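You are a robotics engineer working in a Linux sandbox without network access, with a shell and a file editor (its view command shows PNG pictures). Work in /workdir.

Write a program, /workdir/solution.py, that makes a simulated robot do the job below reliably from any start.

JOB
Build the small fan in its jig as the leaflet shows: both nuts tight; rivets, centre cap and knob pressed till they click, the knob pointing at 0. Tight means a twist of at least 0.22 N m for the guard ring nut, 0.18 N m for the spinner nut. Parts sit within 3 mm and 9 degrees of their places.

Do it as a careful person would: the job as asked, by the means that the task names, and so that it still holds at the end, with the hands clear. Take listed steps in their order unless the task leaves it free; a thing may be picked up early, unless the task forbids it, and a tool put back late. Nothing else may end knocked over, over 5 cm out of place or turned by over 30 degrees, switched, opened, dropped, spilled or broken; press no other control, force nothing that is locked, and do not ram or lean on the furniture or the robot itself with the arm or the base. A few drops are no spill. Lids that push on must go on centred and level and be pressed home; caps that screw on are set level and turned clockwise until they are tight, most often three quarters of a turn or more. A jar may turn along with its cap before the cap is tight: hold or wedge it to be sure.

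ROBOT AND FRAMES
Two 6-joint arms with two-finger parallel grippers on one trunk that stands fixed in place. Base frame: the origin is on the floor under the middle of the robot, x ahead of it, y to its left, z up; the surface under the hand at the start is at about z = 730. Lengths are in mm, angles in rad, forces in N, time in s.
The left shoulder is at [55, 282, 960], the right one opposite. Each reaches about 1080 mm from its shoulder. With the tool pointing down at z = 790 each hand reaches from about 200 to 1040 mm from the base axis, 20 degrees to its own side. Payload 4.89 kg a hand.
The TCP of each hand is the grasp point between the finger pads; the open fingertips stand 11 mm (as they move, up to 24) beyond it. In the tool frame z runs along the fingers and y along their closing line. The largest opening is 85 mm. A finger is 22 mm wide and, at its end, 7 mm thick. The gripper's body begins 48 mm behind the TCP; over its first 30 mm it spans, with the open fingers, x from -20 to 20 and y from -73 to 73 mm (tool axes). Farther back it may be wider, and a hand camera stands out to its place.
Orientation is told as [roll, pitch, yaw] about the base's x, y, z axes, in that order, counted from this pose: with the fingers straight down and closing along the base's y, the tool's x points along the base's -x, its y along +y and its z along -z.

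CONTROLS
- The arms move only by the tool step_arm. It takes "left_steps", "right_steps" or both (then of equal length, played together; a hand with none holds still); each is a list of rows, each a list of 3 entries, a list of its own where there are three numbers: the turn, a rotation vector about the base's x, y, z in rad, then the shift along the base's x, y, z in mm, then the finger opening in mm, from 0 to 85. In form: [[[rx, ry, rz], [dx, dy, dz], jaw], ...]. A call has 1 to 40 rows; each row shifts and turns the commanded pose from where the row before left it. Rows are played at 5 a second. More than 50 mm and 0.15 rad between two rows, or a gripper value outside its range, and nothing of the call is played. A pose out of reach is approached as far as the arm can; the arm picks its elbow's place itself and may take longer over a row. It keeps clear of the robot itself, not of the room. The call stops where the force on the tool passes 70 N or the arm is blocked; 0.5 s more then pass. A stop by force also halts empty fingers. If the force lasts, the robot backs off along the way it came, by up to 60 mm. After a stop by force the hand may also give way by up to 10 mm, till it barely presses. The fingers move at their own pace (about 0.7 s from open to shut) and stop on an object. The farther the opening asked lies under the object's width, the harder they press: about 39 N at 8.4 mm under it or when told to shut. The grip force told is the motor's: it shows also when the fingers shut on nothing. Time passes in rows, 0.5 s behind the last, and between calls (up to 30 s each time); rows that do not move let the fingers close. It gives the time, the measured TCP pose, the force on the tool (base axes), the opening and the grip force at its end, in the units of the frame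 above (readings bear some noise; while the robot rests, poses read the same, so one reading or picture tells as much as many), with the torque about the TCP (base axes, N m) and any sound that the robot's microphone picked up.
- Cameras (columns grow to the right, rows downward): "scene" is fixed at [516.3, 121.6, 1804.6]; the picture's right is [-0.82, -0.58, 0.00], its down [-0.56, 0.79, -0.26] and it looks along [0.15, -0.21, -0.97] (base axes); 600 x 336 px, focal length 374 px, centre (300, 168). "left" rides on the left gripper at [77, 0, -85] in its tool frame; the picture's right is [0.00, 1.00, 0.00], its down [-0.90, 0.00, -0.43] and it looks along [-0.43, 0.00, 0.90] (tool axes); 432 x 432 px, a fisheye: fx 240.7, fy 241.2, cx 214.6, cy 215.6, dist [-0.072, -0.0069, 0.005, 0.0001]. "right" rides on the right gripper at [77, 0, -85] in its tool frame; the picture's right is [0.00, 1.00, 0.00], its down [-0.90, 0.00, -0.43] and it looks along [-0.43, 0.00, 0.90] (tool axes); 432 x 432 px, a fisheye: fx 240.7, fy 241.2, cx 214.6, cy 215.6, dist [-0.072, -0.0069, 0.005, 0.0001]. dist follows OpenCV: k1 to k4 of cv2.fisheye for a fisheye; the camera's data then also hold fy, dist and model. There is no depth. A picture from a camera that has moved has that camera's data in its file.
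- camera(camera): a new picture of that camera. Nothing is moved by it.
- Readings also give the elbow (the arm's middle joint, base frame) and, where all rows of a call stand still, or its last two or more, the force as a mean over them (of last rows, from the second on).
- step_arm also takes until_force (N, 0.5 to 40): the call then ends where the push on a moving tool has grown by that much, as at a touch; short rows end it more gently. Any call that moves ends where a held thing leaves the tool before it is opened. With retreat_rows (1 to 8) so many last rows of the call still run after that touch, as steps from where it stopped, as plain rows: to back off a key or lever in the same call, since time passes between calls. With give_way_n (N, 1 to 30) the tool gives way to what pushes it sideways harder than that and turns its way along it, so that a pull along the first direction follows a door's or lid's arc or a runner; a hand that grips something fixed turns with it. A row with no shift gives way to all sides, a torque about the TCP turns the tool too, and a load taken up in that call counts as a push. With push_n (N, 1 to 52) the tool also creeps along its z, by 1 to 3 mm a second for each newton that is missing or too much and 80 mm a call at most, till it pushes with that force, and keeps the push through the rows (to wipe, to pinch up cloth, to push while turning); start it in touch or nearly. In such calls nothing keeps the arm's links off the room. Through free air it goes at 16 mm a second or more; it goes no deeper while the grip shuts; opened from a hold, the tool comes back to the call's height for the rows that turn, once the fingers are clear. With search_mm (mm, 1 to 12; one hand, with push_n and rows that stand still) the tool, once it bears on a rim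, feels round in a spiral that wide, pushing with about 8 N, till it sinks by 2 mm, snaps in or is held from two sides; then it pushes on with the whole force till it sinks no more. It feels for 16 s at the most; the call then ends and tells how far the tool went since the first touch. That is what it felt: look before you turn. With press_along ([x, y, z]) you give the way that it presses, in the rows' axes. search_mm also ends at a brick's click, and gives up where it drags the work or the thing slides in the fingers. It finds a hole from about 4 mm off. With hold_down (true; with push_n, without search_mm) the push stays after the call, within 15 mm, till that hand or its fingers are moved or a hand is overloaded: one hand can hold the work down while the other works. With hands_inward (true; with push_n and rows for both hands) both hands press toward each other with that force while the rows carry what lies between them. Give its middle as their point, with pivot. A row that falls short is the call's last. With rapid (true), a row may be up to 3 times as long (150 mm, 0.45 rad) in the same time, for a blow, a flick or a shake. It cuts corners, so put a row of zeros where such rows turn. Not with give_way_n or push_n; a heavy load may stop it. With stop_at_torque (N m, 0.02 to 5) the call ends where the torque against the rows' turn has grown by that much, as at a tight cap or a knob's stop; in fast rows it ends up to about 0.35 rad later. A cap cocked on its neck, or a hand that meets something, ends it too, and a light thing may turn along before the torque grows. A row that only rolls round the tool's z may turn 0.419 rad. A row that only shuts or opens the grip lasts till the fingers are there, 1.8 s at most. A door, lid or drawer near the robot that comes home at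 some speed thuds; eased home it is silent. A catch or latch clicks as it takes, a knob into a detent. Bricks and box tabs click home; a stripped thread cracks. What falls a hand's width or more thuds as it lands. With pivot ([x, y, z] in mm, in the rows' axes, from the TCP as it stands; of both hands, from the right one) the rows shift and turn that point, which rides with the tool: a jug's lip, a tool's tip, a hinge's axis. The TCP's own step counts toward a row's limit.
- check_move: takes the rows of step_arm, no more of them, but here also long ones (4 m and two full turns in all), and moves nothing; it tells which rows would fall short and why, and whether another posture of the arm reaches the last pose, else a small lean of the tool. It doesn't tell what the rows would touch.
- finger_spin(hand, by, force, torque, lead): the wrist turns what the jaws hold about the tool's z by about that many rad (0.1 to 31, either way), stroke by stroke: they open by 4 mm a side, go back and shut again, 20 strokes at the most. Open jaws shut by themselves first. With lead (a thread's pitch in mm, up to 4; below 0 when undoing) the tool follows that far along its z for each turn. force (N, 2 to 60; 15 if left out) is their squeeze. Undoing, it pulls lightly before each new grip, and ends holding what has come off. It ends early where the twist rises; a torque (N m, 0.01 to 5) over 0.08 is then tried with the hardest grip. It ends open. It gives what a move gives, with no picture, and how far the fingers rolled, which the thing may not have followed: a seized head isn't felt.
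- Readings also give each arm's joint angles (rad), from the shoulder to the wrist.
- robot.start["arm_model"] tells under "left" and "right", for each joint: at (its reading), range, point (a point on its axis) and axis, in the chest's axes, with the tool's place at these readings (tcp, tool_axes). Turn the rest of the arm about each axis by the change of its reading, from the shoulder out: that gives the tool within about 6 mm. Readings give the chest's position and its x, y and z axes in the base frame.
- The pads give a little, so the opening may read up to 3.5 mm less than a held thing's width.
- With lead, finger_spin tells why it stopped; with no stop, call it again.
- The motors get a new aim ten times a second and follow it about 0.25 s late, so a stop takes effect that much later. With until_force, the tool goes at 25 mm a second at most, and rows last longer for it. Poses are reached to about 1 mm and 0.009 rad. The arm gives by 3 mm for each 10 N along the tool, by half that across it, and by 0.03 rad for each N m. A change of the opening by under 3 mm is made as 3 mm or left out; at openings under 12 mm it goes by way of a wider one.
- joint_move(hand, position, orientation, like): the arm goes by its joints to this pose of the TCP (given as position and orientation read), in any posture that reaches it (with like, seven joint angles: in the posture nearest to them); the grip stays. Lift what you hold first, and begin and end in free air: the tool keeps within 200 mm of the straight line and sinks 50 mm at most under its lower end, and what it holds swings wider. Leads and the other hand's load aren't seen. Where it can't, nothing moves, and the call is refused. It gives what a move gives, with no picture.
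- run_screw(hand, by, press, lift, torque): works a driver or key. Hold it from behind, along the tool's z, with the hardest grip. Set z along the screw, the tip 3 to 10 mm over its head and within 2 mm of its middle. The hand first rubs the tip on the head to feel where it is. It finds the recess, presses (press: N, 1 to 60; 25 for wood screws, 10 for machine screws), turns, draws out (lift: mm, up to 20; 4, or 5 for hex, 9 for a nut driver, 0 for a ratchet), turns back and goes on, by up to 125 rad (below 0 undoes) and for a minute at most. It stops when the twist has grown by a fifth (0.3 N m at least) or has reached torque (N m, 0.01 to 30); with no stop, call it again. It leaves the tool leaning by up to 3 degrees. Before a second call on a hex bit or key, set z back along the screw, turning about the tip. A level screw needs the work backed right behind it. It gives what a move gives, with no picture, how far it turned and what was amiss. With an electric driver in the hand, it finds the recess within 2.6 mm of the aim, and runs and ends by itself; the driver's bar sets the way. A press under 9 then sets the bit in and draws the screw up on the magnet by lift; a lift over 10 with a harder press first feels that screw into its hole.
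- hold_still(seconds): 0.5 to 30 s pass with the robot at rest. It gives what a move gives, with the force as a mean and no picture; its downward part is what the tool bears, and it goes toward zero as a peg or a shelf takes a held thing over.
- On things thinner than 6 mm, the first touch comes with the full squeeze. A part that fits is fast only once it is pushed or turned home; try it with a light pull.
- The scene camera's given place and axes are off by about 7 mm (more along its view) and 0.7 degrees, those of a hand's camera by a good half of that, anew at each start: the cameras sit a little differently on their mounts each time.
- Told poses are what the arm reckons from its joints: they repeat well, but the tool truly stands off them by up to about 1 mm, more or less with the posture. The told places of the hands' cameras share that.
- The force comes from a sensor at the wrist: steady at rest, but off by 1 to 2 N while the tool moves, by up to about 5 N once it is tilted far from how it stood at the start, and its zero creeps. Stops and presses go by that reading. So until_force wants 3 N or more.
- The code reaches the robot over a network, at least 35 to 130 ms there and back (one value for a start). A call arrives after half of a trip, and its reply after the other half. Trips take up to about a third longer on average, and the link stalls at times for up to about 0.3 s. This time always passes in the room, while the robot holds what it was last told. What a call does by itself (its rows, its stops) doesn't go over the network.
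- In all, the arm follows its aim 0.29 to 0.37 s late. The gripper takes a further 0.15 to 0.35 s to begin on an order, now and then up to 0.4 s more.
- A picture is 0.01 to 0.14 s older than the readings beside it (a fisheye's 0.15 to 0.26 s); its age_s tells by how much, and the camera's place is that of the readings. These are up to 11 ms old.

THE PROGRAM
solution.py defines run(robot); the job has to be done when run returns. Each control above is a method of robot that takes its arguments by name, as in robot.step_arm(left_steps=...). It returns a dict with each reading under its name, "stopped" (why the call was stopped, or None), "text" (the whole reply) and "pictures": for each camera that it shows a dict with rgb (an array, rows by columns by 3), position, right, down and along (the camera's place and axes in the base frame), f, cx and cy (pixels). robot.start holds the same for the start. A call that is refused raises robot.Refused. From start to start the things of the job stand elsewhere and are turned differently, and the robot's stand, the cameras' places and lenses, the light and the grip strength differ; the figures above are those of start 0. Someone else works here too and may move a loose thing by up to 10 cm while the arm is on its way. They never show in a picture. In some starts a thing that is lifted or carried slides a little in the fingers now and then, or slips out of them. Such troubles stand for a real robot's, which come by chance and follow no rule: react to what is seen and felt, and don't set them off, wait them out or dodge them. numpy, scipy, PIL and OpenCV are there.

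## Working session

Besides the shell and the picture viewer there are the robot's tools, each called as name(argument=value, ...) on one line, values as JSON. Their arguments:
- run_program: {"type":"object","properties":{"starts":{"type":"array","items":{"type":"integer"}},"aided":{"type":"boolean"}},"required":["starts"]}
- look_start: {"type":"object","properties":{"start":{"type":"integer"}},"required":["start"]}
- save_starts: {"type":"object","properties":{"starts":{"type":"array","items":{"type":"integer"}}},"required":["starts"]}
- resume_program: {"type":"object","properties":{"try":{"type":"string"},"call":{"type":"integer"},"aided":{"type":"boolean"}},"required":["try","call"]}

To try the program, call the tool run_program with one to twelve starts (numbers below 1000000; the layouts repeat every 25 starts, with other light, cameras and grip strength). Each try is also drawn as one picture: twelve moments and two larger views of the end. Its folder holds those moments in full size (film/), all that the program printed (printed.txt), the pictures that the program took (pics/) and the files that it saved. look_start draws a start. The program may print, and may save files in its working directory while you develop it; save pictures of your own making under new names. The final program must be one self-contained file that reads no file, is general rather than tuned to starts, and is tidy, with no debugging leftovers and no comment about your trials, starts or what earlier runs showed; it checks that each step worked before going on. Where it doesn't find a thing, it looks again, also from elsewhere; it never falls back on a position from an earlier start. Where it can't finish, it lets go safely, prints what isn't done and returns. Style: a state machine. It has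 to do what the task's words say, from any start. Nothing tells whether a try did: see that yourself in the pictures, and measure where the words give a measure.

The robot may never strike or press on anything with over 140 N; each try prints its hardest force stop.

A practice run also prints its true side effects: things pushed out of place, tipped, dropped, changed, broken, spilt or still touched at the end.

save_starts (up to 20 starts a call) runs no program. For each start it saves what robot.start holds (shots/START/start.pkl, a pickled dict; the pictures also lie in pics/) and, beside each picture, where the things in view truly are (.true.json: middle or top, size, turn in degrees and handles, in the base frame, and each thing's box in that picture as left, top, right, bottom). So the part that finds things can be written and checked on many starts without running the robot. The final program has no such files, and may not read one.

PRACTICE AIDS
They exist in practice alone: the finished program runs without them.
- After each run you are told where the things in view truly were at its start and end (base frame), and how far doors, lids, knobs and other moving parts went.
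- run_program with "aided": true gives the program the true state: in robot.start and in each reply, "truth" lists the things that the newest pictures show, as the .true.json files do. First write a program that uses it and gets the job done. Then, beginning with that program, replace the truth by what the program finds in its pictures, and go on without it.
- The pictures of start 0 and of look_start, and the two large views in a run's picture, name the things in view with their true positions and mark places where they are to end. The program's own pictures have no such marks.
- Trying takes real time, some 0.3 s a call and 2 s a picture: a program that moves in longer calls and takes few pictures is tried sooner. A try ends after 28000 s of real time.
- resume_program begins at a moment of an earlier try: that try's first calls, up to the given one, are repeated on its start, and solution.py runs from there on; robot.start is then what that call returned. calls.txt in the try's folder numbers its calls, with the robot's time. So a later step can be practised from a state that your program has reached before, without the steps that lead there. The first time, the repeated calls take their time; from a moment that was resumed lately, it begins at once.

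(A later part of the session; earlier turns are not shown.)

```bash
cd /workdir; cat src/i_job.py
```

```text
# ---------------------------------------------------------------- the job

Thread = namedtuple("Thread", "pitch length torque")
CLICK = "click"
# How far a part that is let go in its seat may be off: sideways, upward, tilted and turned.
Leeway = namedtuple("Leeway", "aside up tilt turn")
# entry: how far above its seat the part may first meet something.  rest: how far above it the part stands,
# at most, once it has gone in and before it is fastened.
Step = namedtuple("Step", "part entry rest fastening leeway")
STEPS = [Step(BASKET, 48.0, 2.5, None, Leeway(3.0, 2.0, 0.025, 0.016)),
         Step(RING_NUT, 45.0, 15.0, Thread(2.0, 12.6, 0.34), None),
         Step(HUB, 27.0, 2.5, None, Leeway(3.0, 3.5, 0.1, 0.12)),
         *[Step(BLADE, 17.5, 3.0, None, Leeway(4.5, 5.0, 0.2, 0.12))] * 3,
         Step(SPINNER, 10.0, 9.5, Thread(1.0, 6.7, 0.29), None),
         Step(GRILLE, 14.0, 3.5, None, Leeway(3.0, 2.0, 0.025, 0.03)),
         *[Step(RIVET, 16.0, 4.0, CLICK, None)] * 4,
         Step(CAP, 13.0, 3.0, CLICK, Leeway(3.0, 5.0, 0.1, np.pi)),
         Step(KNOB, 14.0, 3.0, CLICK, Leeway(3.0, 5.0, 0.1, 0.09))]
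# Each part's seat: the part that it is centred on (else the motor), and its height.
SEATS = {BASKET: (None, 84.0), RING_NUT: (None, 87.0), HUB: (None, 105.0), SPINNER: (HUB, 123.0),
         GRILLE: (BASKET, 127.5), CAP: (GRILLE, 160.0)}
BLADE_SEAT, KNOB_SEAT = np.array([14.7, 0.0, 3.0]), np.array([*DIAL[:2], 46.0])
# A lying rivet's pose in the jig frame as it goes from the right hand to the left.
HANDOVER = pose([-100.0, -180.0, 185.0], turn([-np.pi / 4, 0, 0])) @ pose(yaw=np.pi / 2)
SLIDE = 5.5          # how far a small part may slide down in the fingers unseen
MOST_SETBACKS = 14
TO_SEAT, TO_BOARD, TO_HOLE, TO_LEFT_HAND = "seat", "board", "hole", "left hand"


class Assembly:
    """The state machine.  Each state is a method that returns the next state; a setback leads to `recover`."""

    def __init__(self, robot):
        self.robot, self.cell = robot, Cell(robot)
        self.motor = None                # the jig frame, moved to the motor's axis: the fan has play in its jig
        self.setbacks, self.sweep = 0.0, []      # how much has gone wrong in this step; places still to look at
        self.fallen, self.ruled_out = set(), []  # kinds of parts that have fallen; places that only looked like them
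        self.found = None                # the loose part that is being dealt with
        self.plan = self.errand = self.goal = self.way_out = None
        self.held, self.misfits = None, 0    # its pose in the tool frame, and its failures to go in from this grip

    def run(self, state=None):
        state = state or self.survey
        while state:
            try:
                state = state()
            except (Setback, self.robot.Refused) as trouble:
                print(f"{self.step.part.name if self.step else 'end'}: {trouble}")
                self.setbacks += 1
                state = self.recover if self.setbacks < MOST_SETBACKS + 4 else self.report

    # ---- what is where

    @property
    def step(self):
        return STEPS[len(self.cell.built)] if len(self.cell.built) < len(STEPS) else None

    def wanted(self):
        return Counter(step.part for step in STEPS[len(self.cell.built):])

    def pose_of(self, part):
        return next(found.pose for found in self.cell.built if found.part is part)

    def seats(self):
        """The poses in which the present step's part may end."""
        part = self.step.part
        if part is BLADE:
            return self.vacant([P @ pose(BLADE_SEAT) for P in HUB.turns(self.pose_of(HUB))])
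        if part is RIVET:
            return RIVET.turns(self.holes()[0])
        if part is KNOB:
            return [self.cell.in_jig(KNOB_SEAT)]
        base, height = SEATS[part]
        return part.turns(level(self.pose_of(base) if base else self.motor, self.motor[2, 3] + height))

    def vacant(self, seats):
        taken = [found.pose for found in self.cell.built + self.cell.loose
                 if found.part is self.step.part and found is not self.found]
        return [P for P in seats if all(distance(P, other) > 9 for other in taken)]

    def holes(self):
        """The seats that still lack a rivet, the farthest from the left arm first."""
        return sorted(self.vacant(self.cell.holes()), key=lambda P: -distance(P, pose(self.cell.left.reach.base)))

    def follow_fan(self, views):
        """Move the fan, with all that is built on it and the goal, to where the views show its outer guard."""
        cell = self.cell
        guards = [found for found in cell.built if isinstance(found.part, Guard)]
        if guards and self.step.part not in (GRILLE, KNOB):
            part, before = guards[-1].part, guards[-1].pose
            P, share = fit_turning(views, part, part.border, before, (2, 2, 0.3, 0.002, 0.002, 0.01), 0.055, search=4)
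            if share > 0.3:
                shift = level(P, before[2, 3]) @ inverse(before)
                cell.built = [found._replace(pose=shift @ found.pose) for found in cell.built]
                self.motor, self.goal = pose(apply(shift, self.motor[:3, 3]), cell.jig[:3, :3]), shift @ self.goal

    def view_fan(self):
        """Two views of the part that was put in last."""
        part = self.step.part
        target = apply(self.goal, part.middle) if part is KNOB else self.motor[:3, 3] + UP * POST_TOP
        views = self.cell.look_twice(self.plan.hand, target, max(part.viewing, 170.0), 0.0)
        self.follow_fan(views)
        return views

    def above_seat(self, T):
        """How far the held part is above its goal when the tool is at T."""
        return (T @ self.held)[2, 3] - self.goal[2, 3]

    # ---- handling

    def holding(self):
        width = self.plan.grasp.width
        return width - min(3.6, 0.6 * width) < self.plan.hand.width < width + 3.5

    def check_grip(self):
        if not self.holding():
            raise Setback(f"the fingers are {self.plan.hand.width:.1f} mm apart, not on the part")

    def lift(self, ways=(3, 7, 12, 18, 26), rest=2):
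        hand = self.plan.hand
        hand.glide([self.cell.within_reach(hand, raised(hand.aim, way)) for way in ways], rest)

    def back_out(self):
        """Bring the hand out from under the basket, if it is there."""
        if self.way_out is not None:
            self.plan.hand.move(shifted(self.plan.hand.aim, difference(self.plan.hand.aim, self.way_out)[0]), 8.0)
            self.way_out = None

    def let_go(self, P):
        """Open the fingers and lift them clear; the part is then loose at that pose."""
        hand = self.plan.hand
        part = self.found.part
        self.held, self.found = None, Found(part, P, SURE, part is not RIVET and tilt_of(P) > 0.2)
        self.cell.loose.append(self.found)
        hand.grip(max(hand.width, self.plan.grasp.width + LETTING_GO))
        self.lift()

    def bring(self, height):
        """Carry the held part to that height above its goal, and see how it sits in the fingers."""
        cell, part, hand = self.cell, self.found.part, self.cell.take(self.plan.hand)
        cell.travel(hand, cell.within_reach(hand, raised(self.goal @ inverse(self.held), height)),
                    apply(self.held, part.body()))
        self.check_grip()
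        view = hand.picture()
        self.held = in_hand(view, part, self.edges(), self.held)
        return view

    def edges(self):
        """The part's shape as the camera of the gripping hand sees it."""
        return self.found.part.shape if self.plan.grasp.builds else self.found.part.any_side

    def look_over(self, target):
        view = self.cell.look(self.cell.hand_for(target), target, 280.0)
        self.cell.take_stock(view, self.wanted())
        return view

    def search_from(self, point):
        """Set out to look over the table, beginning at that point."""
        places = [apply(self.cell.jig, [*place, 20.0]) for place in SWEEP]
        first = np.array([*point[:2], places[0][2]])
        self.sweep, self.ruled_out = sorted([first, *places], key=lambda place: np.linalg.norm(place - first)), []

    def known(self):
        return [found for found in self.cell.loose if found.part is self.step.part]

    # ---- states: finding and taking a part

    def survey(self):
        """Find the jig and see what lies around it."""
        cell = self.cell
        cell.survey()
        for number, place in enumerate(SWEEP[:8]):
            if number < 4 or self.wanted() - Counter(found.part for found in cell.loose):
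                self.look_over(apply(cell.jig, [*place, 20.0]))
        cell.unseen, self.motor = 0.0, cell.jig
        return self.find

    def find(self):
        """Choose a loose part of the step's kind, or one that is in the basket's way."""
        cell, part = self.cell, self.step.part
        if self.setbacks >= MOST_SETBACKS:
            return self.finish
        if not self.known() and not self.sweep:
            self.search_from(centre_of(self.found) if self.found else cell.jig[:3, 3])
        if self.sweep and len(self.known()) < self.wanted()[part]:
            return self.search
        in_the_way = [found for found in cell.loose if part is BASKET and self.setbacks < 3 and found.trust > 0.6
                      and not isinstance(found.part, (Guard, Blade)) and by_guard(cell, centre_of(found), 56.0)]
        self.found = max(in_the_way or self.known(), key=lambda found: (
            found.trust * (1 + 2 * found.tumbled) + cell.is_raised(found) - 0.25 * tilt_of(found.pose)))
        return self.examine

    def search(self):
        """Look at the next place for a part that is missing; any unexplained patch of its colour may be it."""
        cell, part, target = self.cell, self.step.part, self.sweep.pop(0)
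        view = self.look_over(target)
        if isinstance(part, Guard) and not self.known():
            found = locate_guard([view], part, target + UP * 60)
            cell.loose += [found] * (found.trust > 0.25 and found.pose[2, 3] > cell.jig[2, 3] - 60)
        elif part is not RIVET and len(self.known()) < self.wanted()[part]:
            places = [place for place in strays(cell, view, part)
                      if all(np.linalg.norm((place - other)[:2]) > 25 for other in self.ruled_out)]
            cell.loose += [Found(part, pose(place - part.heart()), LEAST_TRUST + 0.05 - 0.01 * k, True)
                           for k, place in enumerate(places[:2])]
        if not self.sweep and not self.known():
            self.setbacks += 2
            raise Setback("it is not in sight")
        return self.find

    def examine(self):
        """Measure the chosen part's pose from two sides, and from a third where it may have tumbled."""
        cell, part, centre = self.cell, self.found.part, centre_of(self.found)
        hand = cell.hand_for(centre)
        views = cell.look_twice(hand, centre, part.viewing)
        cell.take_stock(views[-1], self.wanted())
        cell.loose = [other for other in cell.loose if other is not self.found]
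        if cell.is_raised(self.found) and part is not RIVET and not self.found.tumbled:
            found = fit_near(views, part, self.found.pose, (4, 4, 4, 0.08, 0.08, 0.1), 8)
        else:
            found = locate(views, part, part.guesses(cell, centre), 10)
            found = locate(views, part, part.guesses(cell, centre_of(found)), 4) if found.trust > 0.1 else found
        cell.loose = [other for other in cell.loose if not coincide(other, self.found)]
        doubtful = self.found.tumbled or part in self.fallen or self.setbacks >= 2
        if doubtful and isinstance(part, Guard):
            spot = centre_of(locate_guard(views, part, centre))
            if np.linalg.norm(spot - centre) > 40 and spot[2] > cell.jig[2, 3]:
                views = cell.look_twice(hand, spot, part.viewing)
            found = max(found, locate_guard(views, part, spot), key=lambda found: found.trust)
        elif doubtful and part is not RIVET:
            spot = blob(cell, views, part, centre)
            views += cell.look_aslant(hand, spot, part.viewing)
            found = reconsider(cell, views, found, blob(cell, views, part, spot))
        if found.trust <= LEAST_TRUST or any(other.part is part and coincide(found, other) for other in cell.built):
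            self.setbacks += 0.2 if self.found.tumbled else 0.34
            self.ruled_out.append(centre)
            return self.find
        cell.loose = [other for other in cell.loose
                      if not coincide(found, other) and not (other.tumbled and other.trust <= LEAST_TRUST + 0.05)]
        cell.loose.append(found)
        self.found, self.sweep, cell.unseen = found, [], 0.0
        return self.choose_grasp

    def choose_grasp(self):
        """Plan the move to the seat; where no grasp serves both ends, to a halt on the way."""
        cell, step, found = self.cell, self.step, self.found
        cell.daring = min(3.0, 0.4 * int(self.setbacks))
        if found.tumbled and not isinstance(found.part, Guard):
            errand, plan = TO_BOARD, plan_righting(cell, found)
        elif found.part is not step.part:
            errand, plan = TO_BOARD, plan_aside(cell, found)
        else:
            lying = step.part is RIVET and tilt_of(found.pose) > 0.5
            goals, headroom = ([cell.jig @ HANDOVER], 0.0) if lying else (self.seats(), step.entry)
            errand, plan = TO_LEFT_HAND if lying else TO_SEAT, plan_move(cell, found, goals, headroom, True)
            if not plan and step.part is RIVET and cell.is_raised(found):
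                self.goal = level(found.pose, goals[0][2, 3])
                return self.press_home
            if not plan and step.part is RIVET and not lying:
                errand, plan = TO_HOLE, plan_move(cell, found, RIVET.turns(self.holes()[-1]), headroom, True)
            if not plan:
                errand, plan = TO_BOARD, plan_halt(cell, found, goals, headroom) or plan_righting(cell, found)
        if not plan:
            cell.loose = [other for other in cell.loose if other is not found] + [found._replace(trust=0.1)]
            raise Setback("no grasp fits")
        self.errand, self.plan, self.goal = errand, plan, plan.goal
        self.setbacks += 0.25 * (errand != TO_SEAT)
        return self.pick

    def close_in(self):
        """Bring the hand close to the part, and look once more: returns the part's pose."""
        cell, part, plan = self.cell, self.found.part, self.plan
        hand, P = cell.take(plan.hand), plan.pick @ inverse(plan.grasp.tool)
        hand.grip(plan.opening)
        if plan.way is None:
            cell.travel(hand, backed(plan.pick, APPROACH), rest=3)
        else:
            self.way_out = shifted(plan.pick, plan.way)
            cell.travel(hand, self.way_out)
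            if hand.touch(on_way(plan, plan.pick, APPROACH)[:3, 3] - hand.aim[:3, 3], 6.0, 4.0):
                cell.blocked.append(plan.pick)
                raise Setback("the hand met something on its way in under the basket")
            hand.play([], rest=3)
        views, middle = [hand.picture()], pose(apply(P, part.middle))
        give = (3, 3, 1, 0.05, 0.05, 0.05) if self.found.tumbled else (3, 3, 0.2, 0.005, 0.005, 0.03)
        seen, share = best_fit(*(fit(views, self.edges(), P, give, (3, 2, 1.5), search, middle) for search in (0, 6)))
        if share < 0.3:
            raise Setback("it is no longer where it was")
        hand.settle(on_way(plan, seen @ plan.grasp.tool, 14.0), 0.7)
        return seen

    def pick(self):
        """Grip the part and lift it."""
        cell, part, plan, hand = self.cell, self.found.part, self.plan, self.plan.hand
        seen = self.close_in()
        pick = seen @ plan.grasp.tool
        if hand.touch(pick[:3, 3] - hand.aim[:3, 3], 5.0, 2.0) and distance(hand.at, pick) > 2.5:
            cell.blocked.append(pick)
            raise Setback("the fingers met something on the way down")
        shift = (hand.at[:3, 3] - pick[:3, 3]) @ pick[:3, :3] * [1, 0, 1]
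        hand.grip(0)
        cell.blocked += [pick] * (not self.holding())
        self.check_grip()
        self.held, self.misfits = inverse(plan.grasp.tool @ pose(shift)), 0
        cell.loose = [other for other in cell.loose if other is not self.found]
        seated = self.step.fastening is CLICK and cell.is_raised(self.found) and not self.found.tumbled
        if seated and hand.touch(UP * 5.0, 4.0, 1.0):
            self.goal = level(seen, self.seats()[0][2, 3])      # it withstands a light pull: it is home
            if part is KNOB:
                hand.twist(wrap(yaw_of(seen) - yaw_of(cell.jig)), 0.05, stop_at_torque=0.15)
            self.let_go(self.goal)
            return self.accept
        self.back_out()
        self.lift((2, 5, 9, 14, 19, 25, 32), rest=1)
        self.check_grip()
        return self.onward()

    def onward(self):
        """The state that goes on with the held part."""
        return {TO_BOARD: self.lay_down, TO_LEFT_HAND: self.hand_over}.get(self.errand, self.carry)

    def hand_over(self):
        """The left hand takes the rivet by its head, from the right hand that holds it by its shank."""
        cell, giver, taker = self.cell, self.cell.right, self.cell.left
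        self.bring(0.0)
        grasp = RIVET.grasps(pose())[0]
        pick = giver.at @ self.held @ pose(yaw=np.pi) @ grasp.tool
        taker.jaw = opening = grasp.width + 14.0
        cell.travel(taker, pick @ pose(-UP * 90))
        taker.move(pick @ pose(-UP * 30), 20.0)
        taker.settle(pick @ pose(-UP * 14), 0.7)
        if taker.touch(pick[:3, 3] - taker.aim[:3, 3], 5.0, 2.0) and distance(taker.at, pick) > 2.5:
            taker.move(pick @ pose(-UP * 90), 20.0)
            raise Setback("the left hand's fingers met something")
        taker.grip(0)
        if abs(taker.width - grasp.width) > 3.5:
            taker.grip(opening)
            taker.move(pick @ pose(-UP * 90), 20.0)
            raise Setback("the left hand did not get hold of it")
        giver.grip(self.plan.grasp.width + 14.0)
        self.plan, self.held = self.plan._replace(hand=taker, grasp=grasp, opening=opening), inverse(grasp.tool)
        taker.move(pick @ pose(-UP * 60), 10.0)
        return self.choose_hole

    def choose_hole(self):
        """The next hole if the hand reaches it; else any that it reaches, as a halt for the other hand."""
        cell, plan = self.cell, self.plan
        for self.errand, holes in ((TO_SEAT, self.holes()[:1]), (TO_HOLE, self.holes()[1:])):
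            _, goal = plan_put(cell, plan.hand, plan.grasp, [P for hole in holes for P in RIVET.turns(hole)],
                               self.step.entry, cell.rings())
            if goal is not None:
                self.goal = goal
                return self.carry
        return self.put_back

    # ---- states: building it in

    def carry(self):
        """Bring the part over its seat, and see where the seat is now."""
        part = self.step.part
        view = self.bring(self.step.entry + 5.0)
        self.follow_fan([view.past(apply(view.tool @ self.held, part.body()))])
        if part is BLADE:
            for P in [view.tool @ self.held] + [found.pose for found in self.cell.built if found.part is BLADE]:
                view = view.past(apply(P, BLADE.root()))
            self.follow_seat(view, HUB.shape, self.pose_of(HUB), (1.5, 1.5, 0.3, 0.012, 0.012, 0.04), 0)
        if part is KNOB:
            view = view.past(apply(view.tool @ self.held, KNOB.body()))
            self.follow_seat(view, dial_shape, self.goal @ pose(DIAL - KNOB_SEAT), (3, 3, 0.2, 1e-3, 1e-3, 1e-3), 6)
        return self.insert

    def follow_seat(self, view, shape, before, give, search):
        P, share = fit([view], shape, before, give, search=search)
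        if share > 0.3:
            self.goal = P @ inverse(before) @ self.goal

    def insert(self):
        """Lower the part into its seat, feeling for the way in if it bears on a rim."""
        step, hand = self.step, self.plan.hand
        hand.clicked, self.misfits = False, self.misfits + 1
        hand.settle(raised(self.goal @ inverse(self.held), step.entry), 0.4 if step.part is BLADE else 0.7)
        hand.touch(-UP * (step.entry + 2.5), 4.0, 1.5)
        on_post = POST_TOP - RIVET_SEAT + 1.8 if step.part is RIVET else -np.inf
        if self.above_seat(hand.at) > max(step.rest, on_post) or step.part is CAP:
            hand.press(6.0 if step.part is BLADE else 8.0, search_mm=2.0 if step.part is BLADE else 3.5)
        if self.above_seat(hand.at) < on_post:
            self.draw_to_post()
        self.check_grip()
        if self.above_seat(hand.at) > step.rest + SLIDE * (not isinstance(step.part, (Guard, Rivet))):
            raise Setback(f"it stands {self.above_seat(hand.at):.1f} mm above its seat")
        if isinstance(step.fastening, Thread):
            return self.screw
        if step.part is RIVET:
            self.goal = level(hand.at @ self.held, self.goal[2, 3])
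        self.let_go(raised(self.goal, 2.5 * (step.fastening is CLICK)))
        if step.part is not RIVET:
            return self.inspect
        return self.accept if hand.clicked else self.choose_grasp if self.errand == TO_HOLE else self.press_home

    def draw_to_post(self):
        """A rivet that is through the tabs may bear on the post under them: draw it, and the fan, over the bore."""
        hand = self.plan.hand
        for _ in range(3):
            ways = (apply(self.cell.jig, POSTS) - (hand.at @ self.held)[:3, 3]) * [1, 1, 0]
            way = min(ways, key=np.linalg.norm)
            if np.linalg.norm(way) < (2.0 if self.above_seat(hand.at) < self.step.rest - 0.5 else 0.8):
                break
            hand.touch(way, 9.0, 1.0)
            hand.touch(-UP * 6.0, 4.0, 1.0)
        if self.above_seat(hand.at) > self.step.rest - 0.5:
            hand.press(14.0, search_mm=2.5)

    def screw(self):
        """Run the nut down its thread stroke by stroke, slowly at the last, then tighten it.

        The strokes are made about the jig's axis, which draws the fan to the middle of the posts.
        """
        hand, thread, width = self.plan.hand, self.step.fastening, self.plan.grasp.width
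        slid = self.above_seat(hand.at) - thread.length
        hand.move(raised(hand.aim, -1.0))
        for stroke in range(16):
            near = self.above_seat(hand.at) < thread.pitch + 0.7
            if not hand.twist(hand.room_to_turn(1), 0.1 if near else 0.35, thread.pitch, stop_at_torque=0.12):
                break
            if self.above_seat(hand.at) < -2.0:
                break
            hand.grip(width + 10.0)
            lower = UP * slid * (stroke == 0 and slid > -3.0)
            hand.move(shifted(hand.aim, (self.cell.jig - hand.aim)[:3, 3] * [1, 1, 0] - lower), rest=0)
            hand.twist(-hand.room_to_turn(-1), 0.4)
            hand.grip(width - 3.0)
        for _ in range(3):
            hand.spin(by=4.0, force=20.0, torque=thread.torque, lead=thread.pitch)
            if hand.stopped:
                break
        gap = self.above_seat(hand.at)
        if "torque asked for" not in hand.stopped or gap > 3.0:
            print(f"{self.step.part.name}: it is not tight, {gap:.1f} mm above its seat")
            return self.unscrew
        self.let_go(self.goal)
        self.view_fan()
        return self.accept

    def unscrew(self):
        """Turn a nut that did not run true back off its thread, to set it on anew."""
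        hand, thread = self.plan.hand, self.step.fastening
        self.setbacks += 1
        while self.above_seat(hand.at) < self.step.rest - 1.0:
            before = hand.at
            hand.spin(by=-20.0, force=30.0, lead=-thread.pitch)
            if distance(before, hand.at) < thread.pitch:
                break
        hand.grip(0)
        return self.recover

    def inspect(self):
        """See from two sides that the part sits in its seat."""
        step, leeway, views = self.step, self.step.leeway, self.view_fan()
        _, P, trust, _ = fit_near(views, step.part, step.part.settled(self.goal), (3, 3, 2, 0.04, 0.05, 0.15), 5)
        if trust < 0.25:
            raise Setback("it cannot be seen in its seat")
        shift, turned = P[:3, 3] - self.goal[:3, 3], abs(wrap(yaw_of(P) - yaw_of(self.goal)))
        if (np.linalg.norm(shift[:2]) > leeway.aside or shift[2] > leeway.up or tilt_of(P) > leeway.tilt
                or turned > leeway.turn + 0.005 * self.setbacks):
            raise Setback("it does not sit true in its seat")
        self.goal = level(P, self.goal[2, 3])
        return self.press_home if step.fastening is CLICK and not self.plan.hand.clicked else self.accept

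    def press_home(self):
        """Press on the part's top with the shut fingertips till it clicks."""
        cell = self.cell
        hand, T = plan_press(cell, self.goal[:3, 3] + UP * self.step.part.height, cell.rings(without=self.found))
        self.plan, hand.clicked, hand.jaw = self.plan._replace(hand=cell.take(hand)), False, 0.0
        cell.travel(hand, raised(T, 10.0), rest=5)
        hand.touch(-UP * 13.0, 4.0, 1.5)
        for force in (30.0, 51.0, 52.0):
            if not hand.clicked:
                hand.press(force)
        self.lift((4, 12, 22))
        if not hand.clicked:
            raise Setback("it did not click")
        if self.step.part is RIVET:
            self.view_fan()
        return self.accept

    def accept(self):
        """The step is done."""
        cell = self.cell
        cell.loose = [other for other in cell.loose if other is not self.found]
        cell.built.append(Found(self.step.part, self.goal, SURE))
        self.found, self.setbacks, self.sweep, cell.blocked = None, 0.0, [], []
        return self.find if self.step else self.finish

    # ---- states: setting down, recovering and ending

    def lay_down(self):
        """Set the held part down at its goal on the board."""
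        hand = self.plan.hand
        self.misfits += 1
        self.bring(18.0)
        hand.settle(raised(self.goal @ inverse(self.held), 14.0), 0.7)
        hand.touch(-UP * (17.5 - self.plan.grasp.short), 4.0, 1.5)
        self.let_go(self.found.part.settled(self.goal))
        return self.find

    def put_back(self):
        """Choose a place for the held part, to let go of it and take it anew."""
        cell, plan, part = self.cell, self.plan, self.found.part
        grasp = plan.grasp._replace(tool=inverse(self.held))
        held = Found(part, plan.hand.at @ self.held, SURE)
        floors = free_places(cell, held)[:30]
        for goals in ([part.turns(self.found.pose)] * (part in (BLADE, RIVET) and not self.found.tumbled)
                      + [resting(held, floor) for floor in floors]
                      + [laid(part, floor, held.pose[2, :3]) for floor in floors]):
            _, goal = plan_put(cell, plan.hand, grasp, goals, APPROACH, cell.rings())
            if goal is not None:
                self.errand, self.goal = TO_BOARD, goal
                return self.lay_down
        raise Setback("there is no place to put it down")

    def recover(self):
        """Get the hand clear, then try again from where things stand, or give up."""
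        if self.motor is None:
            return self.survey if self.setbacks < 3 else self.finish
        if self.step and self.plan:
            hand = self.plan.hand
            hand.play([], rest=4)
            if self.held is not None and not self.holding():
                self.found, self.held = Found(self.found.part, hand.at @ self.held, 0.5), None
                self.fallen.add(self.found.part)
                self.search_from(centre_of(self.found))
                if isinstance(self.found.part, Guard):
                    self.cell.unseen = 250.0
                    self.cell.loose.append(self.found._replace(pose=raised(self.found.pose, -40.0), tumbled=True))
                elif distance(self.found.pose, self.goal) < self.step.entry + 12:
                    self.cell.loose.append(self.found._replace(pose=self.goal))
            if self.held is None:
                hand.grip(max(hand.width, self.plan.opening) if hand.width > 1 else 0)
            self.back_out()
            hand.play([self.cell.within_reach(hand, raised(hand.aim, way)) for way in (3, 7, 12, 18, 26)], rest=2)
        if self.held is not None:
            return self.onward() if self.misfits < 2 and self.setbacks < MOST_SETBACKS else self.put_back
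        return self.find if self.step else self.finish

    def finish(self):
        for hand in (self.cell.right, self.cell.left):
            self.cell.park(hand)
        return self.report

    def report(self):
        missing = [step.part.name for step in STEPS[len(self.cell.built):]]
        print("Not done: " + ", ".join(missing) if missing else "The fan is built.")


def run(robot):
    Assembly(robot).run()
```

```bash
cd /workdir; sed -n 345,550p src/e_parts.py
```

```text
    def grasps(self, P):
        return [Grasp(abs(lean) + abs(angle), pinch(heading(angle) * 108 + UP * 35, angle + flip, lean, 3.0), 3.0)
                for lean in (0.0, 0.15, -0.15) for angle in (0.0, np.pi / 12, -np.pi / 12)
                for flip in (np.pi / 2, -np.pi / 2)]


class Grille(Guard):
    rim_height, tab_floor, tab_top, tab_radius = 5.0, 3.0, 3.0, 14.0
    underside = ((110, 0),)
    profile = ((0, 21, 43), (21, 80, 26), (80, 97, 21), (97, 104, 15), (104, 110, 9))

    def outline(self, eye):
        return self.rim(eye) + [circle("any", UP * self.height, 20.0, 24)]

    def rim(self, eye):
        return drum("green", self.radius, 0, 8.5, eye, 72)

    def tab_edges(self):
        return self.tab_outlines("green", 8.8, 2.0)

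    def marks(self, eye):
        return self.tab_edges()

    def pattern(self, mean):
        return 1.5 * (mean("greenness", 104, 110, 6) - mean("greenness", 115, 121, 6))

    def plane(self):
        return 6.0


class Blade(Part):
    """Its frame lies under the middle of its foot, with x along the rib."""

    folds = 1
    offset = np.array([53.0, 0.0, -2.5])
    viewing = 140.0
    play = 0.01
    side_tilt = None
    across, normal = np.array([0.0, 0.96, 0.28]), np.array([0.0, -0.28, 0.96])     # of its plate

    def plate(self):
        half = np.array([28.0, 28.4, 31.3, 31.9, 29.5, 27.4, 26.8, 27.9])
        points = [53, 0, 0] + heading(np.radians(np.arange(-140, 141, 20))) * np.r_[half[:0:-1], half][:, None]
        return points + UP * (4.5 + 0.29 * points[:, 1:2])

    def foot(self, eye):
        """The foot's top with the root of the rib, and those upright edges that stand against the background."""
        z = self.height
        corners = [(4, 1.4, z), (4, 5, z), (-4, 5, z), (-4, -5, z), (4, -5, z), (4, -1.4, z)]
        edges = polygon("any", corners, 1.2, False)
        edges += [segment("any", (5, s * 1.4, z), (14, s * 1.4, z), (0, s, 0), 5) for s in (-1, 1)]
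        if eye[0] < -20 and abs(eye[1]) < 15:
            edges += [segment("lime", (-4, s * 5, 3), (-4, s * 5, z), (0, s, 0), 4) for s in (-1, 1)]
        return edges

    def outline(self, eye):
        return self.foot(eye) + polygon("green", self.plate(), 4, False)

    def any_outline(self, eye):
        above = (eye - self.middle) @ self.normal > 0
        rib = (block("any", (8, -1.4, 4.7), (45, 1.4, self.height), eye, 2.0) if above
               else [segment("any", (12, 0, 3.5), (48, 0, 3.5), (0, 1, 0), 18)])
        foot = block("green", (-4, -5, 0), (4, 5, self.height), eye, 1.5)
        plate = np.vstack([(17, -6, 2.8), self.plate(), (17, 6, 6.2)])
        return rib + foot + polygon("green", plate, 4, False)

    def pattern(self, mean):
        return mean("greenness", 0, 24, 5) - mean("greenness", 35, 40, 5)

    def plane(self):
        return 13.0

    def root(self):
        """Points that span the foot and the root of the rib."""
        return np.array([(x, s * y, z) for x, y in ((-4, 5), (4, 5), (25, 2)) for s in (-1, 1)
                         for z in (0, self.height)])

    def body(self):
        return np.vstack([self.plate(), self.root()])

    def solids(self):
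        return [self.plate(), self.root()]

    def skin(self):
        rim = np.vstack([(17, -6, 2.8), self.plate(), (17, 6, 6.2)])
        plate = [rim + share * (self.middle - rim) for share in (0, 0.15, 0.3, 0.5, 0.75)]
        rib = [(x, 0, z) for x in np.arange(4, 46, 4) for z in (4, 9, self.height)]
        return np.vstack([*plate, (rim[1:] + rim[:-1]) / 2, rib, self.root()[:8]])

    def stack(self, P):
        top = apply(P, self.body())[:, 2].max()
        return [(*apply(P, [x, 0, 8])[:2], 0, radius, top) for x, radius in ((0, 7), (14, 8), (32, 19), (53, 30))]

    def nips(self):
        lines = [(1.5 * abs(roll), turn([roll, 0, 0])[:, 1]) for roll in (0.0, 0.3, -0.3, 0.55, -0.55)]
        return [*(Nip(cost, np.array([x, 0, 13.5]), line, self.width) for cost, line in lines for x in (12, 21, 32)),
                *(Nip(cost + 0.2, UP * 7.0, line, 10.0) for cost, line in lines[:3]),
                Nip(0.5, self.middle + [4, 0, 0], self.across, 59.0),
                *(Nip(0.5, self.middle + (x, 0, 0) + y * self.across, self.normal, 2.0)
                  for x, y in ((18, 0), (12, 16), (12, -16), (0, 19), (0, -19)))]

    def grasps(self, P):
        return [Grasp(abs(lean), pinch([23, 0, self.lowest + 7 * np.sin(abs(lean))], 0, lean, self.width), self.width)
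                for lean in (0.0, 0.08, 0.16, 0.24)]

    def attitudes(self):
        return super().attitudes(70, np.arange(20) * np.pi / 10)

    def settled(self, P):
        return P @ pose(axes=turn([0, 0.08, 0]))

    def guesses(self, cell, spot):
        held = [cell.in_jig(place) for place in HOLDERS]
        near = [P for P in held if np.linalg.norm((apply(P, self.middle) - spot)[:2]) < 14]
        middle, lying = [*spot[:2], cell.jig[2, 3] + BOARD_TOP + 4.3], pose(axes=turn([-0.22, 0.025, 0]))
        return near or [pose(middle, yaw=yaw) @ lying @ pose(-self.middle) for yaw in np.arange(0, 2 * np.pi, 0.12)]


class Rivet(Part):
    """Its frame lies at the tip of its shank, with z toward the head."""

    offset = UP * 5.0
    give = (8, 8, 0.7, 0.04, 0.04, 0.3)
    viewing = 135.0
    play = 0.02

    def outline(self, eye):
        shank = (flanks("black", (2.8, 4.5), (2.8, 12), eye, 1.1) + flanks("black", (1.5, 1.2), (2.8, 4.5), eye, 1.1)
                 + drum("black", 1.3, 0.9, 1.2, eye, 8)[1:2])
        return beside(drum("black", 7.0, 12, 24, eye, 28), eye, 3.2, 0, 12) + beside(shank, eye, 7.6, 11.5, 24.5)

    def pattern(self, mean):
        darker = np.clip((mean("black", 0, 5, 17) - mean("black", 13, 18, 17)) / 0.8, 0, 1)
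        return darker * np.clip(2 * mean("greyness", 0, 5, 17), 0, 1)

    def plane(self):
        return 9.0

    def body(self):
        rim = heading(np.arange(8) * np.pi / 4)
        return np.vstack([rim * radius + UP * z for radius, z in ((2, 0), (7, 12), (7, 24))])

    def stack(self, P):
        head, shank = apply(P, [UP * 18, UP * 5])
        lying = np.sin(tilt_of(P))
        return [(*head[:2], 0, 7 + 2 * lying, head[2] + 7), (*shank[:2], 0, 3 + 2 * lying, shank[2] + 5)]

    def guesses(self, cell, spot):
        x, y, z = apply(inverse(cell.jig), spot)
        poses = [P for P in cell.sockets() if np.linalg.norm(apply(P, self.middle) - spot) < 17]
        if z > RAISED:
            return poses
        belly = np.array([(2.8, 0, 2), (2.8, 0, 6), (2.8, 0, 10), (7, 0, 15), (7, 0, 21),
                          *((0, y, z) for y in (-7, 7) for z in (12, 24))])
        around = apply(cell.jig, [(x + dx, y + dy, 0) for dx in (-5, 5) for dy in (-5, 5)])
        for floor in set(np.round(np.clip(cell.ground(around, ()) - cell.jig[2, 3], 0, RACK_TOP), 1)):
            if floor < RACK_TOP:
                poses.append(self.lying(cell.in_jig([x, y, floor]), np.pi))
            for yaw in np.arange(24) * np.pi / 12:
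                for tilt in (1.59, 1.75, 1.9, 2.05, 2.2):
                    P = self.lying(cell.in_jig([x, y, floor], yaw), tilt)
                    if np.all(apply(P, belly)[:, 2] > cell.ground(apply(P, belly), (), -2.5) - 1.0):
                        poses.append(P)
                        break
        return poses

    def lying(self, floor, tilt):
        """The rivet with its head on the floor, its belly (x) down and its shank toward the floor's -x."""
        return floor @ pose(UP * 7 * (np.sin(tilt) - np.cos(tilt)), turn([0, tilt, 0])) @ pose(-self.middle)

    def nips(self):
        return [Nip(0.0, UP * 18.0, line, self.width) for line in heading(np.arange(12) * np.pi / 12)]

    def lies(self):
        return [(abs(tilt - 1.59), way * np.sin(tilt) + UP * np.cos(tilt))
                for tilt in (0.6, 1.1, 1.59, 2.0) for way in heading(np.arange(24) * np.pi / 12)]

    def rests(self, floor, P):
        tilt = 2.05 if tilt_of(P) > 2.6 else 1.59
        return [self.lying(floor @ pose(yaw=yaw), tilt) for yaw in np.arange(8) * np.pi / 4] + [floor]

    def settled(self, P):
        floor = apply(P, self.middle) - UP * 7 * (np.sin(tilt_of(P)) - np.cos(tilt_of(P)))
        return self.lying(pose(floor, yaw=np.arctan2(P[1, 2], P[0, 2])), 1.59)

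    def turns(self, P):
        if 0.5 < tilt_of(P) < 2.6:
            return [P @ pose(yaw=np.arctan2(-P[2, 1], -P[2, 0]))]
        return super().turns(P)

    def grasps(self, P):
        tilt, head = tilt_of(P), self.width
        if tilt <= 0.5:
            leans = ((0, 0), (0, 4), (0, -4), (0.15, 4), (0.3, 6), (0.4, 7), (0.5, 7), (0.6, 7), (-0.3, -6))
            return [Grasp(abs(lean) + 0.02 * abs(side),
                          pinch(UP * (self.lowest + (11 - abs(side)) * np.sin(abs(lean))), 0, lean, head, side),
                          head, True, 2.5) for lean, side in leans]
        if tilt >= 2.6:
            return [Grasp(abs(lean), pinch(UP * (22 - 18 * abs(lean)), yaw, np.pi + lean, head, side), head, False)
                    for side in (6.5, -6.5) for yaw in (0, np.pi) for lean in (0, 0.1, -0.1)]
        return self.crosswise(tilt)

    def crosswise(self, tilt):
        """Grasps from above on a lying rivet; the one that leaves its head to the other hand serves to build."""
        # Each way: its cost, the gripped place on the axis, the pads' offset from it, their turn, the width.
```

```bash
cd /workdir; cat dev/harness.py dev/main.py dev/r.py dev/e13.py dev/p.py; cat dev/dd.sh; ls; ls tries 2>/dev/null | tail -30
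```

```text
# ================= development harness (not part of the final program)
import pickle, os, sys, time as _time
np.set_printoptions(suppress=True, linewidth=200, precision=2)
LOG = open('log.txt', 'w', buffering=1)
def note(*a): print(*a, file=LOG)
class Spy:
    def __init__(s, robot, n=0): s.r = robot; s.n = n; s.start = robot.start; s.Refused = robot.Refused; s.truth = robot.start.get('truth'); s.last = robot.start; s.start.setdefault('arm_model', pickle.load(open('/workdir/shots/0/start.pkl','rb'))['arm_model'])
    def __getattr__(s, name):
        def call(**kw):
            r = getattr(s.r, name)(**kw); s.n += 1
            if 'truth' in r: s.truth = r['truth']
            if name == 'camera': note('#%d camera %s' % (s.n, kw['camera'])); return r
            if name == 'check_move': note('#%d check_move' % s.n, r['text'][:200]); return r
            s.last = r
            h = kw.get('hand') or ('left' if 'left_steps' in kw else 'right' if 'right_steps' in kw else getattr(s, 'h', 'right')); s.h = h
            o = {k: (np.round(v, 2).tolist() if not isinstance(v, (str, bool)) else v) for k, v in kw.items() if not k.endswith('_steps') and k != 'hand'}
            rows = kw.get(h + '_steps'); d = '' if rows is None else '%dr d%s j%.0f' % (len(rows), np.round(np.sum([q[1] for q in rows], 0), 1).tolist(), rows[-1][2])
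            extra = [l for l in r['text'].split('\n') if not l.startswith(('left_', 'right_', 'time', 'chest', 'left joints', 'right joints'))]
            f = lambda v: ','.join('%g' % x for x in v)
            note('#%d t%.0f %s %s %s %s-> %s o %s F %s T %s w %g/%.0f %s' % (s.n, r['time'], h[0].upper(), '' if name == 'step_arm' else name, d, o or '', f(r[h + '_position']), f(r[h + '_orientation']), f(r[h + '_wrist_force']), f(r[h + '_torque']), r[h + '_grip_width'], r[h + '_finger_force'], ' | '.join(extra)))
            return r
        return call
    def __getstate__(s): return {}
    def __setstate__(s, d): pass
_picture = Hand.picture
def _spy_picture(self):
    v = _picture(self); v.n = self.robot.n
    pickle.dump(dict(name=self.name, rgb=v.rgb, told=v.told, mount=self.mount, at=self.at, width=self.width, focal=v.focal, centre=v.centre, dist=v.dist, truth=self.robot.truth), open('v%04d.pkl' % v.n, 'wb'))
    return v
Hand.picture = _spy_picture
def truth_of(robot, name): return [t for t in robot.truth if t['name'] == name]
class _P(pickle.Pickler):
    def persistent_id(s, o):
        if isinstance(o, Spy): return 'spy'
        if (isinstance(o, type) or callable(o) and hasattr(o, '__code__')) and getattr(o, '__qualname__', '') in globals() and globals()[o.__qualname__] is o and o.__module__ == Spy.__module__: return o.__qualname__
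def checkpoint(c, label='', extra=None):
    n = c.robot.n
    with open('ck%04d.pkl' % n, 'wb') as f: _P(f).dump((c, extra))
    pass
def restore(robot, run, n):
    import glob
    d = glob.glob('/workdir/runs/%03d_*' % run)[0]; spy = Spy(robot, n)
    class U(pickle.Unpickler):
        def persistent_load(s, k): return spy if k == 'spy' else globals()[k]
    c, extra = U(open(d + '/ck%04d.pkl' % n, 'rb')).load()
    return spy, c, extra
def true_pose(robot, name, k=0):
    t = truth_of(robot, name)[k]; note('TRUTH', name, t['centre'], t['yaw'], t['tilt'])
    return pose(np.array(t['centre'], float) - UP * t['size'][2] / 2, yaw=np.radians(t['yaw'] + 90))
def dev_pick(c, h, P, z, width, yaw=0.0, lean=0.0, jaw=0, extra=16):
    """grip part at P (bottom frame) with the fingertips at height z over its bottom"""
    G = tool_pose([0, 0, z], yaw, lean) @ pose([0, 0, -fingertip(width)])
    W = pose(P[:3, 3]) @ G
    h.grip(width + extra); c.travel(h, raised(W, 35)); h.picture()
    h.move(W, stride=6, until_force=8); h.grip(jaw); h.picture(); h.move(raised(h.aim, 40), stride=10, rest=2); h.picture()
    return inverse(P) @ W
def spin(h, **kw):
    h.read(h.robot.finger_spin(hand=h.name, **kw)); h.aim = h.at; h.jaw = h.width
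_play = Hand.play
def _spy_play(self, *a, **k):
    r = _play(self, *a, **k); d, w = difference(self.aim, self.at)
    if np.abs(d).max() > 0.9 or np.abs(w).max() > 0.01: note('   off aim', d.round(1), w.round(3).tolist())
    return r
Hand.play = _spy_play
NAMES={BASKET:'white guard basket',RING_NUT:'guard ring nut',HUB:'rotor hub',BLADE:'rotor blade',SPINNER:'spinner nut',GRILLE:'green-rimmed grille',RIVET:'push rivet',CAP:'centre cap',KNOB:'dial knob'}
PARTS={p.name:p for p in NAMES}
_pid=_P.persistent_id
_P.persistent_id=lambda s,o: 'part:'+o.name if isinstance(o,Part) else _pid(s,o)
def restore(robot, run, n):
    import glob
    d=glob.glob('/workdir/runs/'+run)[0]; spy=Spy(robot,n)
    class U(pickle.Unpickler):
        def persistent_load(s,k): return spy if k=='spy' else PARTS[k[5:]] if k.startswith('part:') else globals()[k]
    a,_=U(open(d+'/ck%04d.pkl'%n,'rb')).load(); return a
def vs_truth(a,part,P):
    L=[t for t in (a.robot.truth or []) if t['name']==NAMES[part]]; c=apply(P,[38,0,4] if part is BLADE else UP*part.height/2)
    s='%s@%s t%.0f'%(part.name,apply(inverse(a.cell.jig),c).round(1).tolist(),np.degrees(tilt_of(P)))
    if not L: return s
    t=min(L,key=lambda t:np.linalg.norm(t['centre']-c))
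    y=np.degrees(wrap(yaw_of(P)-np.radians(t['yaw']+90*(part is not BLADE)),2*np.pi/part.folds)) if part.folds else 0
    return s+' err%s truetilt %s dyaw %.0f'%((c-t['centre']).round(1).tolist(),t['tilt'],y)
def inj(a,P): return apply(inverse(a.cell.jig),P[:3,3]).round().tolist()
def _wrap(name):
    f=getattr(Assembly,name)
    def g(self,*A,**K):
        note('STATE',name,'n',self.robot.n,'t%.0f'%self.robot.last['time'])
        if name in('find','examine','choose_grasp','carry','recover') and (name!='examine' or 1): checkpoint(self,name)
        try: r=f(self,*A,**K)
        except (Setback,self.robot.Refused) as e: note('SETBACK',name,self.robot.n,e); raise
        if name=='examine': note('EXAM',r.__name__,'%.2f'%self.found.trust,'T'*self.found.tumbled,'n',self.robot.n,vs_truth(self,self.found.part,self.found.pose))
        if name=='survey': note('LOOSE',[(x.part.name,round(float(x.trust),2),apply(inverse(self.cell.jig),centre_of(x))[:2].round().tolist()) for x in self.cell.loose])
        if name=='choose_grasp':
            p=self.plan; d=lambda T:'%.0f/%.0f'%(np.degrees(np.arccos(min(1,-T[2,2]))),np.degrees(p.hand.reach.solve(T).roll))
            note('PLAN',p.hand.name,'cost %.2f w %.0f open %.0f'%(p.cost,p.grasp.width,p.opening),'pick',d(p.pick),'put',d(p.goal@p.grasp.tool),self.errand,'tilt %.0f'%np.degrees(tilt_of(p.goal)),inj(self,p.goal))
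        if name=='carry': note('HELD',vs_truth(self,self.found.part,self.plan.hand.at@self.held),'vs plan',np.r_[difference(inverse(self.plan.grasp.tool),self.held)].round(2).tolist())
        return r
    g.__name__=name; setattr(Assembly,name,g)
for _n in 'survey find search examine choose_grasp pick hand_over choose_hole carry insert screw unscrew inspect press_home lay_down put_back recover finish'.split(): _wrap(_n)
_accept=Assembly.accept
def _acc(self):
    F=[(t['centre'],t['yaw']) for t in self.robot.truth or [] if t['name']=='small fan body']
    note('DONE',len(self.cell.built),'t%.0f'%self.robot.last['time'],vs_truth(self,self.step.part,self.goal),'fan',apply(inverse(self.cell.jig),self.motor[:3,3])[:2].round(1),'%.1f'%np.degrees(yaw_of(([self.cell.jig]+[x.pose for x in self.cell.built if x.part is BASKET])[-1])-yaw_of(self.cell.jig)),F); return _accept(self)
Assembly.accept=_acc
_fit=fit
def fit(views,shape,guess,sigma,reaches=(4,3,2,1.5),search=0,about=None):
    P,sh=_fit(views,shape,guess,sigma,reaches,search,about); fr=sys._getframe(1); who=fr.f_code.co_name
    while who in('<genexpr>','fit_turning','fit_near'): fr=fr.f_back; who=fr.f_code.co_name
    if who not in('locate','spot_jig','refit'):
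        note('FIT',who,[v.n for v in views],'share %.2f'%sh,np.r_[difference(guess,P)].round(2).tolist())
        nm=getattr(getattr(shape,'__self__',None),'name','dial'); pickle.dump((nm,guess,P,[v.n for v in views]),open('fit%04d_%s_%s.pkl'%(views[0].n,who,nm[:3]),'wb'))
    return P,sh
def run(robot):
    if RESUME: a=restore(robot,*RESUME[:2]); a.run(getattr(a,RESUME[2]))
    else: Assembly(Spy(robot)).run()
RESUME=None
RESUME=('026_start210',110,'choose_grasp')
_a2=Assembly.accept
def accept(self):
    r=_a2(self); return self.finish if len(self.cell.built)>=STOP else r
Assembly.accept=accept
STOP=2

# ---- the real job with repeated drops injected into the carries, and slides into the picks
import random
DROPS={}; SLIDES={}; STOP=14
def _key(self): return [k for k in 'basket nut hub blade spinner grille rivet cap knob'.split() if k in self.step.part.name][-1]
def drop_travel(a, share):
    hand=a.plan.hand; cell=a.cell; part=a.found.part; rows=[]; cell.take(hand)
    hand.glide=lambda path,rest=2: rows.extend(path)
    try: cell.travel(hand, cell.within_reach(hand, raised(a.goal @ inverse(a.held), a.step.entry+5)), apply(a.held, part.body()))
    finally: del hand.glide
    k=int(round(2+share*(len(rows)-4))); out=[]; wide=min(85.0,a.plan.grasp.width+14)
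    for j,T in enumerate(rows[:k+2]):
        shift,rot=difference(hand.aim,T); out.append([rot.round(3).tolist(),shift.round(1).tolist(),0.0 if j<k-2 else wide]); hand.aim=T
    hand.read(a.robot.step_arm(**{hand.name+'_steps':out})); hand.aim=hand.at; hand.jaw=wide; hand.play([],rest=3); hand.grip(0)
    return '%d/%d'%(k,len(rows))
_carry=Assembly.carry
def carry(self):
    done=self.__dict__.setdefault('injected2',{}); n=len(self.cell.built); j=done.get(n,0); rng=random.Random(int(self.cell.jig[0,3]*1000)+n*100+j+SEED)
    if rng.random()<DROPS.get(_key(self),0)-j and not self.misfits:
        done[n]=j+1; k=drop_travel(self,rng.uniform(*SHARE)); self.robot.camera(camera='scene'); self.setbacks=0.0
        L=[(apply(inverse(self.cell.jig),t['centre']).round().tolist(),t['tilt']) for t in self.robot.truth if t['name']==NAMES[self.step.part]]
        note('DROP',self.step.part.name,'row',k,'n',self.robot.n,'hand',inj(self,self.plan.hand.at),L); raise Setback('injected drop')
    if not self.misfits: done[n]=99
    return _carry(self)
Assembly.carry=carry
SEED=0; SHARE=(0.25,1.0)
_grip=Hand.grip
def grip(self,opening):
    f=sys._getframe(1)
    if f.f_code.co_name=='pick' and opening==0:
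        a=f.f_locals['self']; rng=random.Random(self.robot.n+int(a.cell.jig[0,3]*1000))
        if a.errand==TO_SEAT and rng.random()<SLIDES.get(_key(a),0):
            by=rng.uniform(3,5); self.move(raised(self.aim,by)); note('DROP slid',a.step.part.name,'%.1f'%by)
    _grip(self,opening)
Hand.grip=grip
_a2=Assembly.accept
def accept(self):
    r=_a2(self); return self.finish if len(self.cell.built)>=STOP else r
Assembly.accept=accept
_s2=Assembly.search
def search(self):
    self.looks=getattr(self,'looks',{}); k=(len(self.cell.built),getattr(self,'injected2',{}).get(len(self.cell.built))); self.looks[k]=self.looks.get(k,0)+1
    return self.finish if self.looks[k]>14 else _s2(self)
Assembly.search=search
DROPS=dict(blade=0.6,spinner=0.6,grille=3); SLIDES=dict(nut=.5,hub=.5,spinner=.4); STOP=8
#!/bin/bash
# dd.sh rundir [lines]: what followed the drops, compactly
/workdir/dev/dr.sh $1 125 | awk '/^DROP [^s]|^DROP sp/{p=1} /^DONE/{if(p)print; p=0} p' | grep -v "^STATE search" | sed 's/the \(left\|right\) hand was held up:  the held thing left the tool/SLIP/; s/EXAM //; s/truetilt/tt/; s/cost //; s/SETBACK/!!/' | head -${2:-16}
build.sh
dev
pics
runs
shots
solution.py
src
start0
tmp
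```

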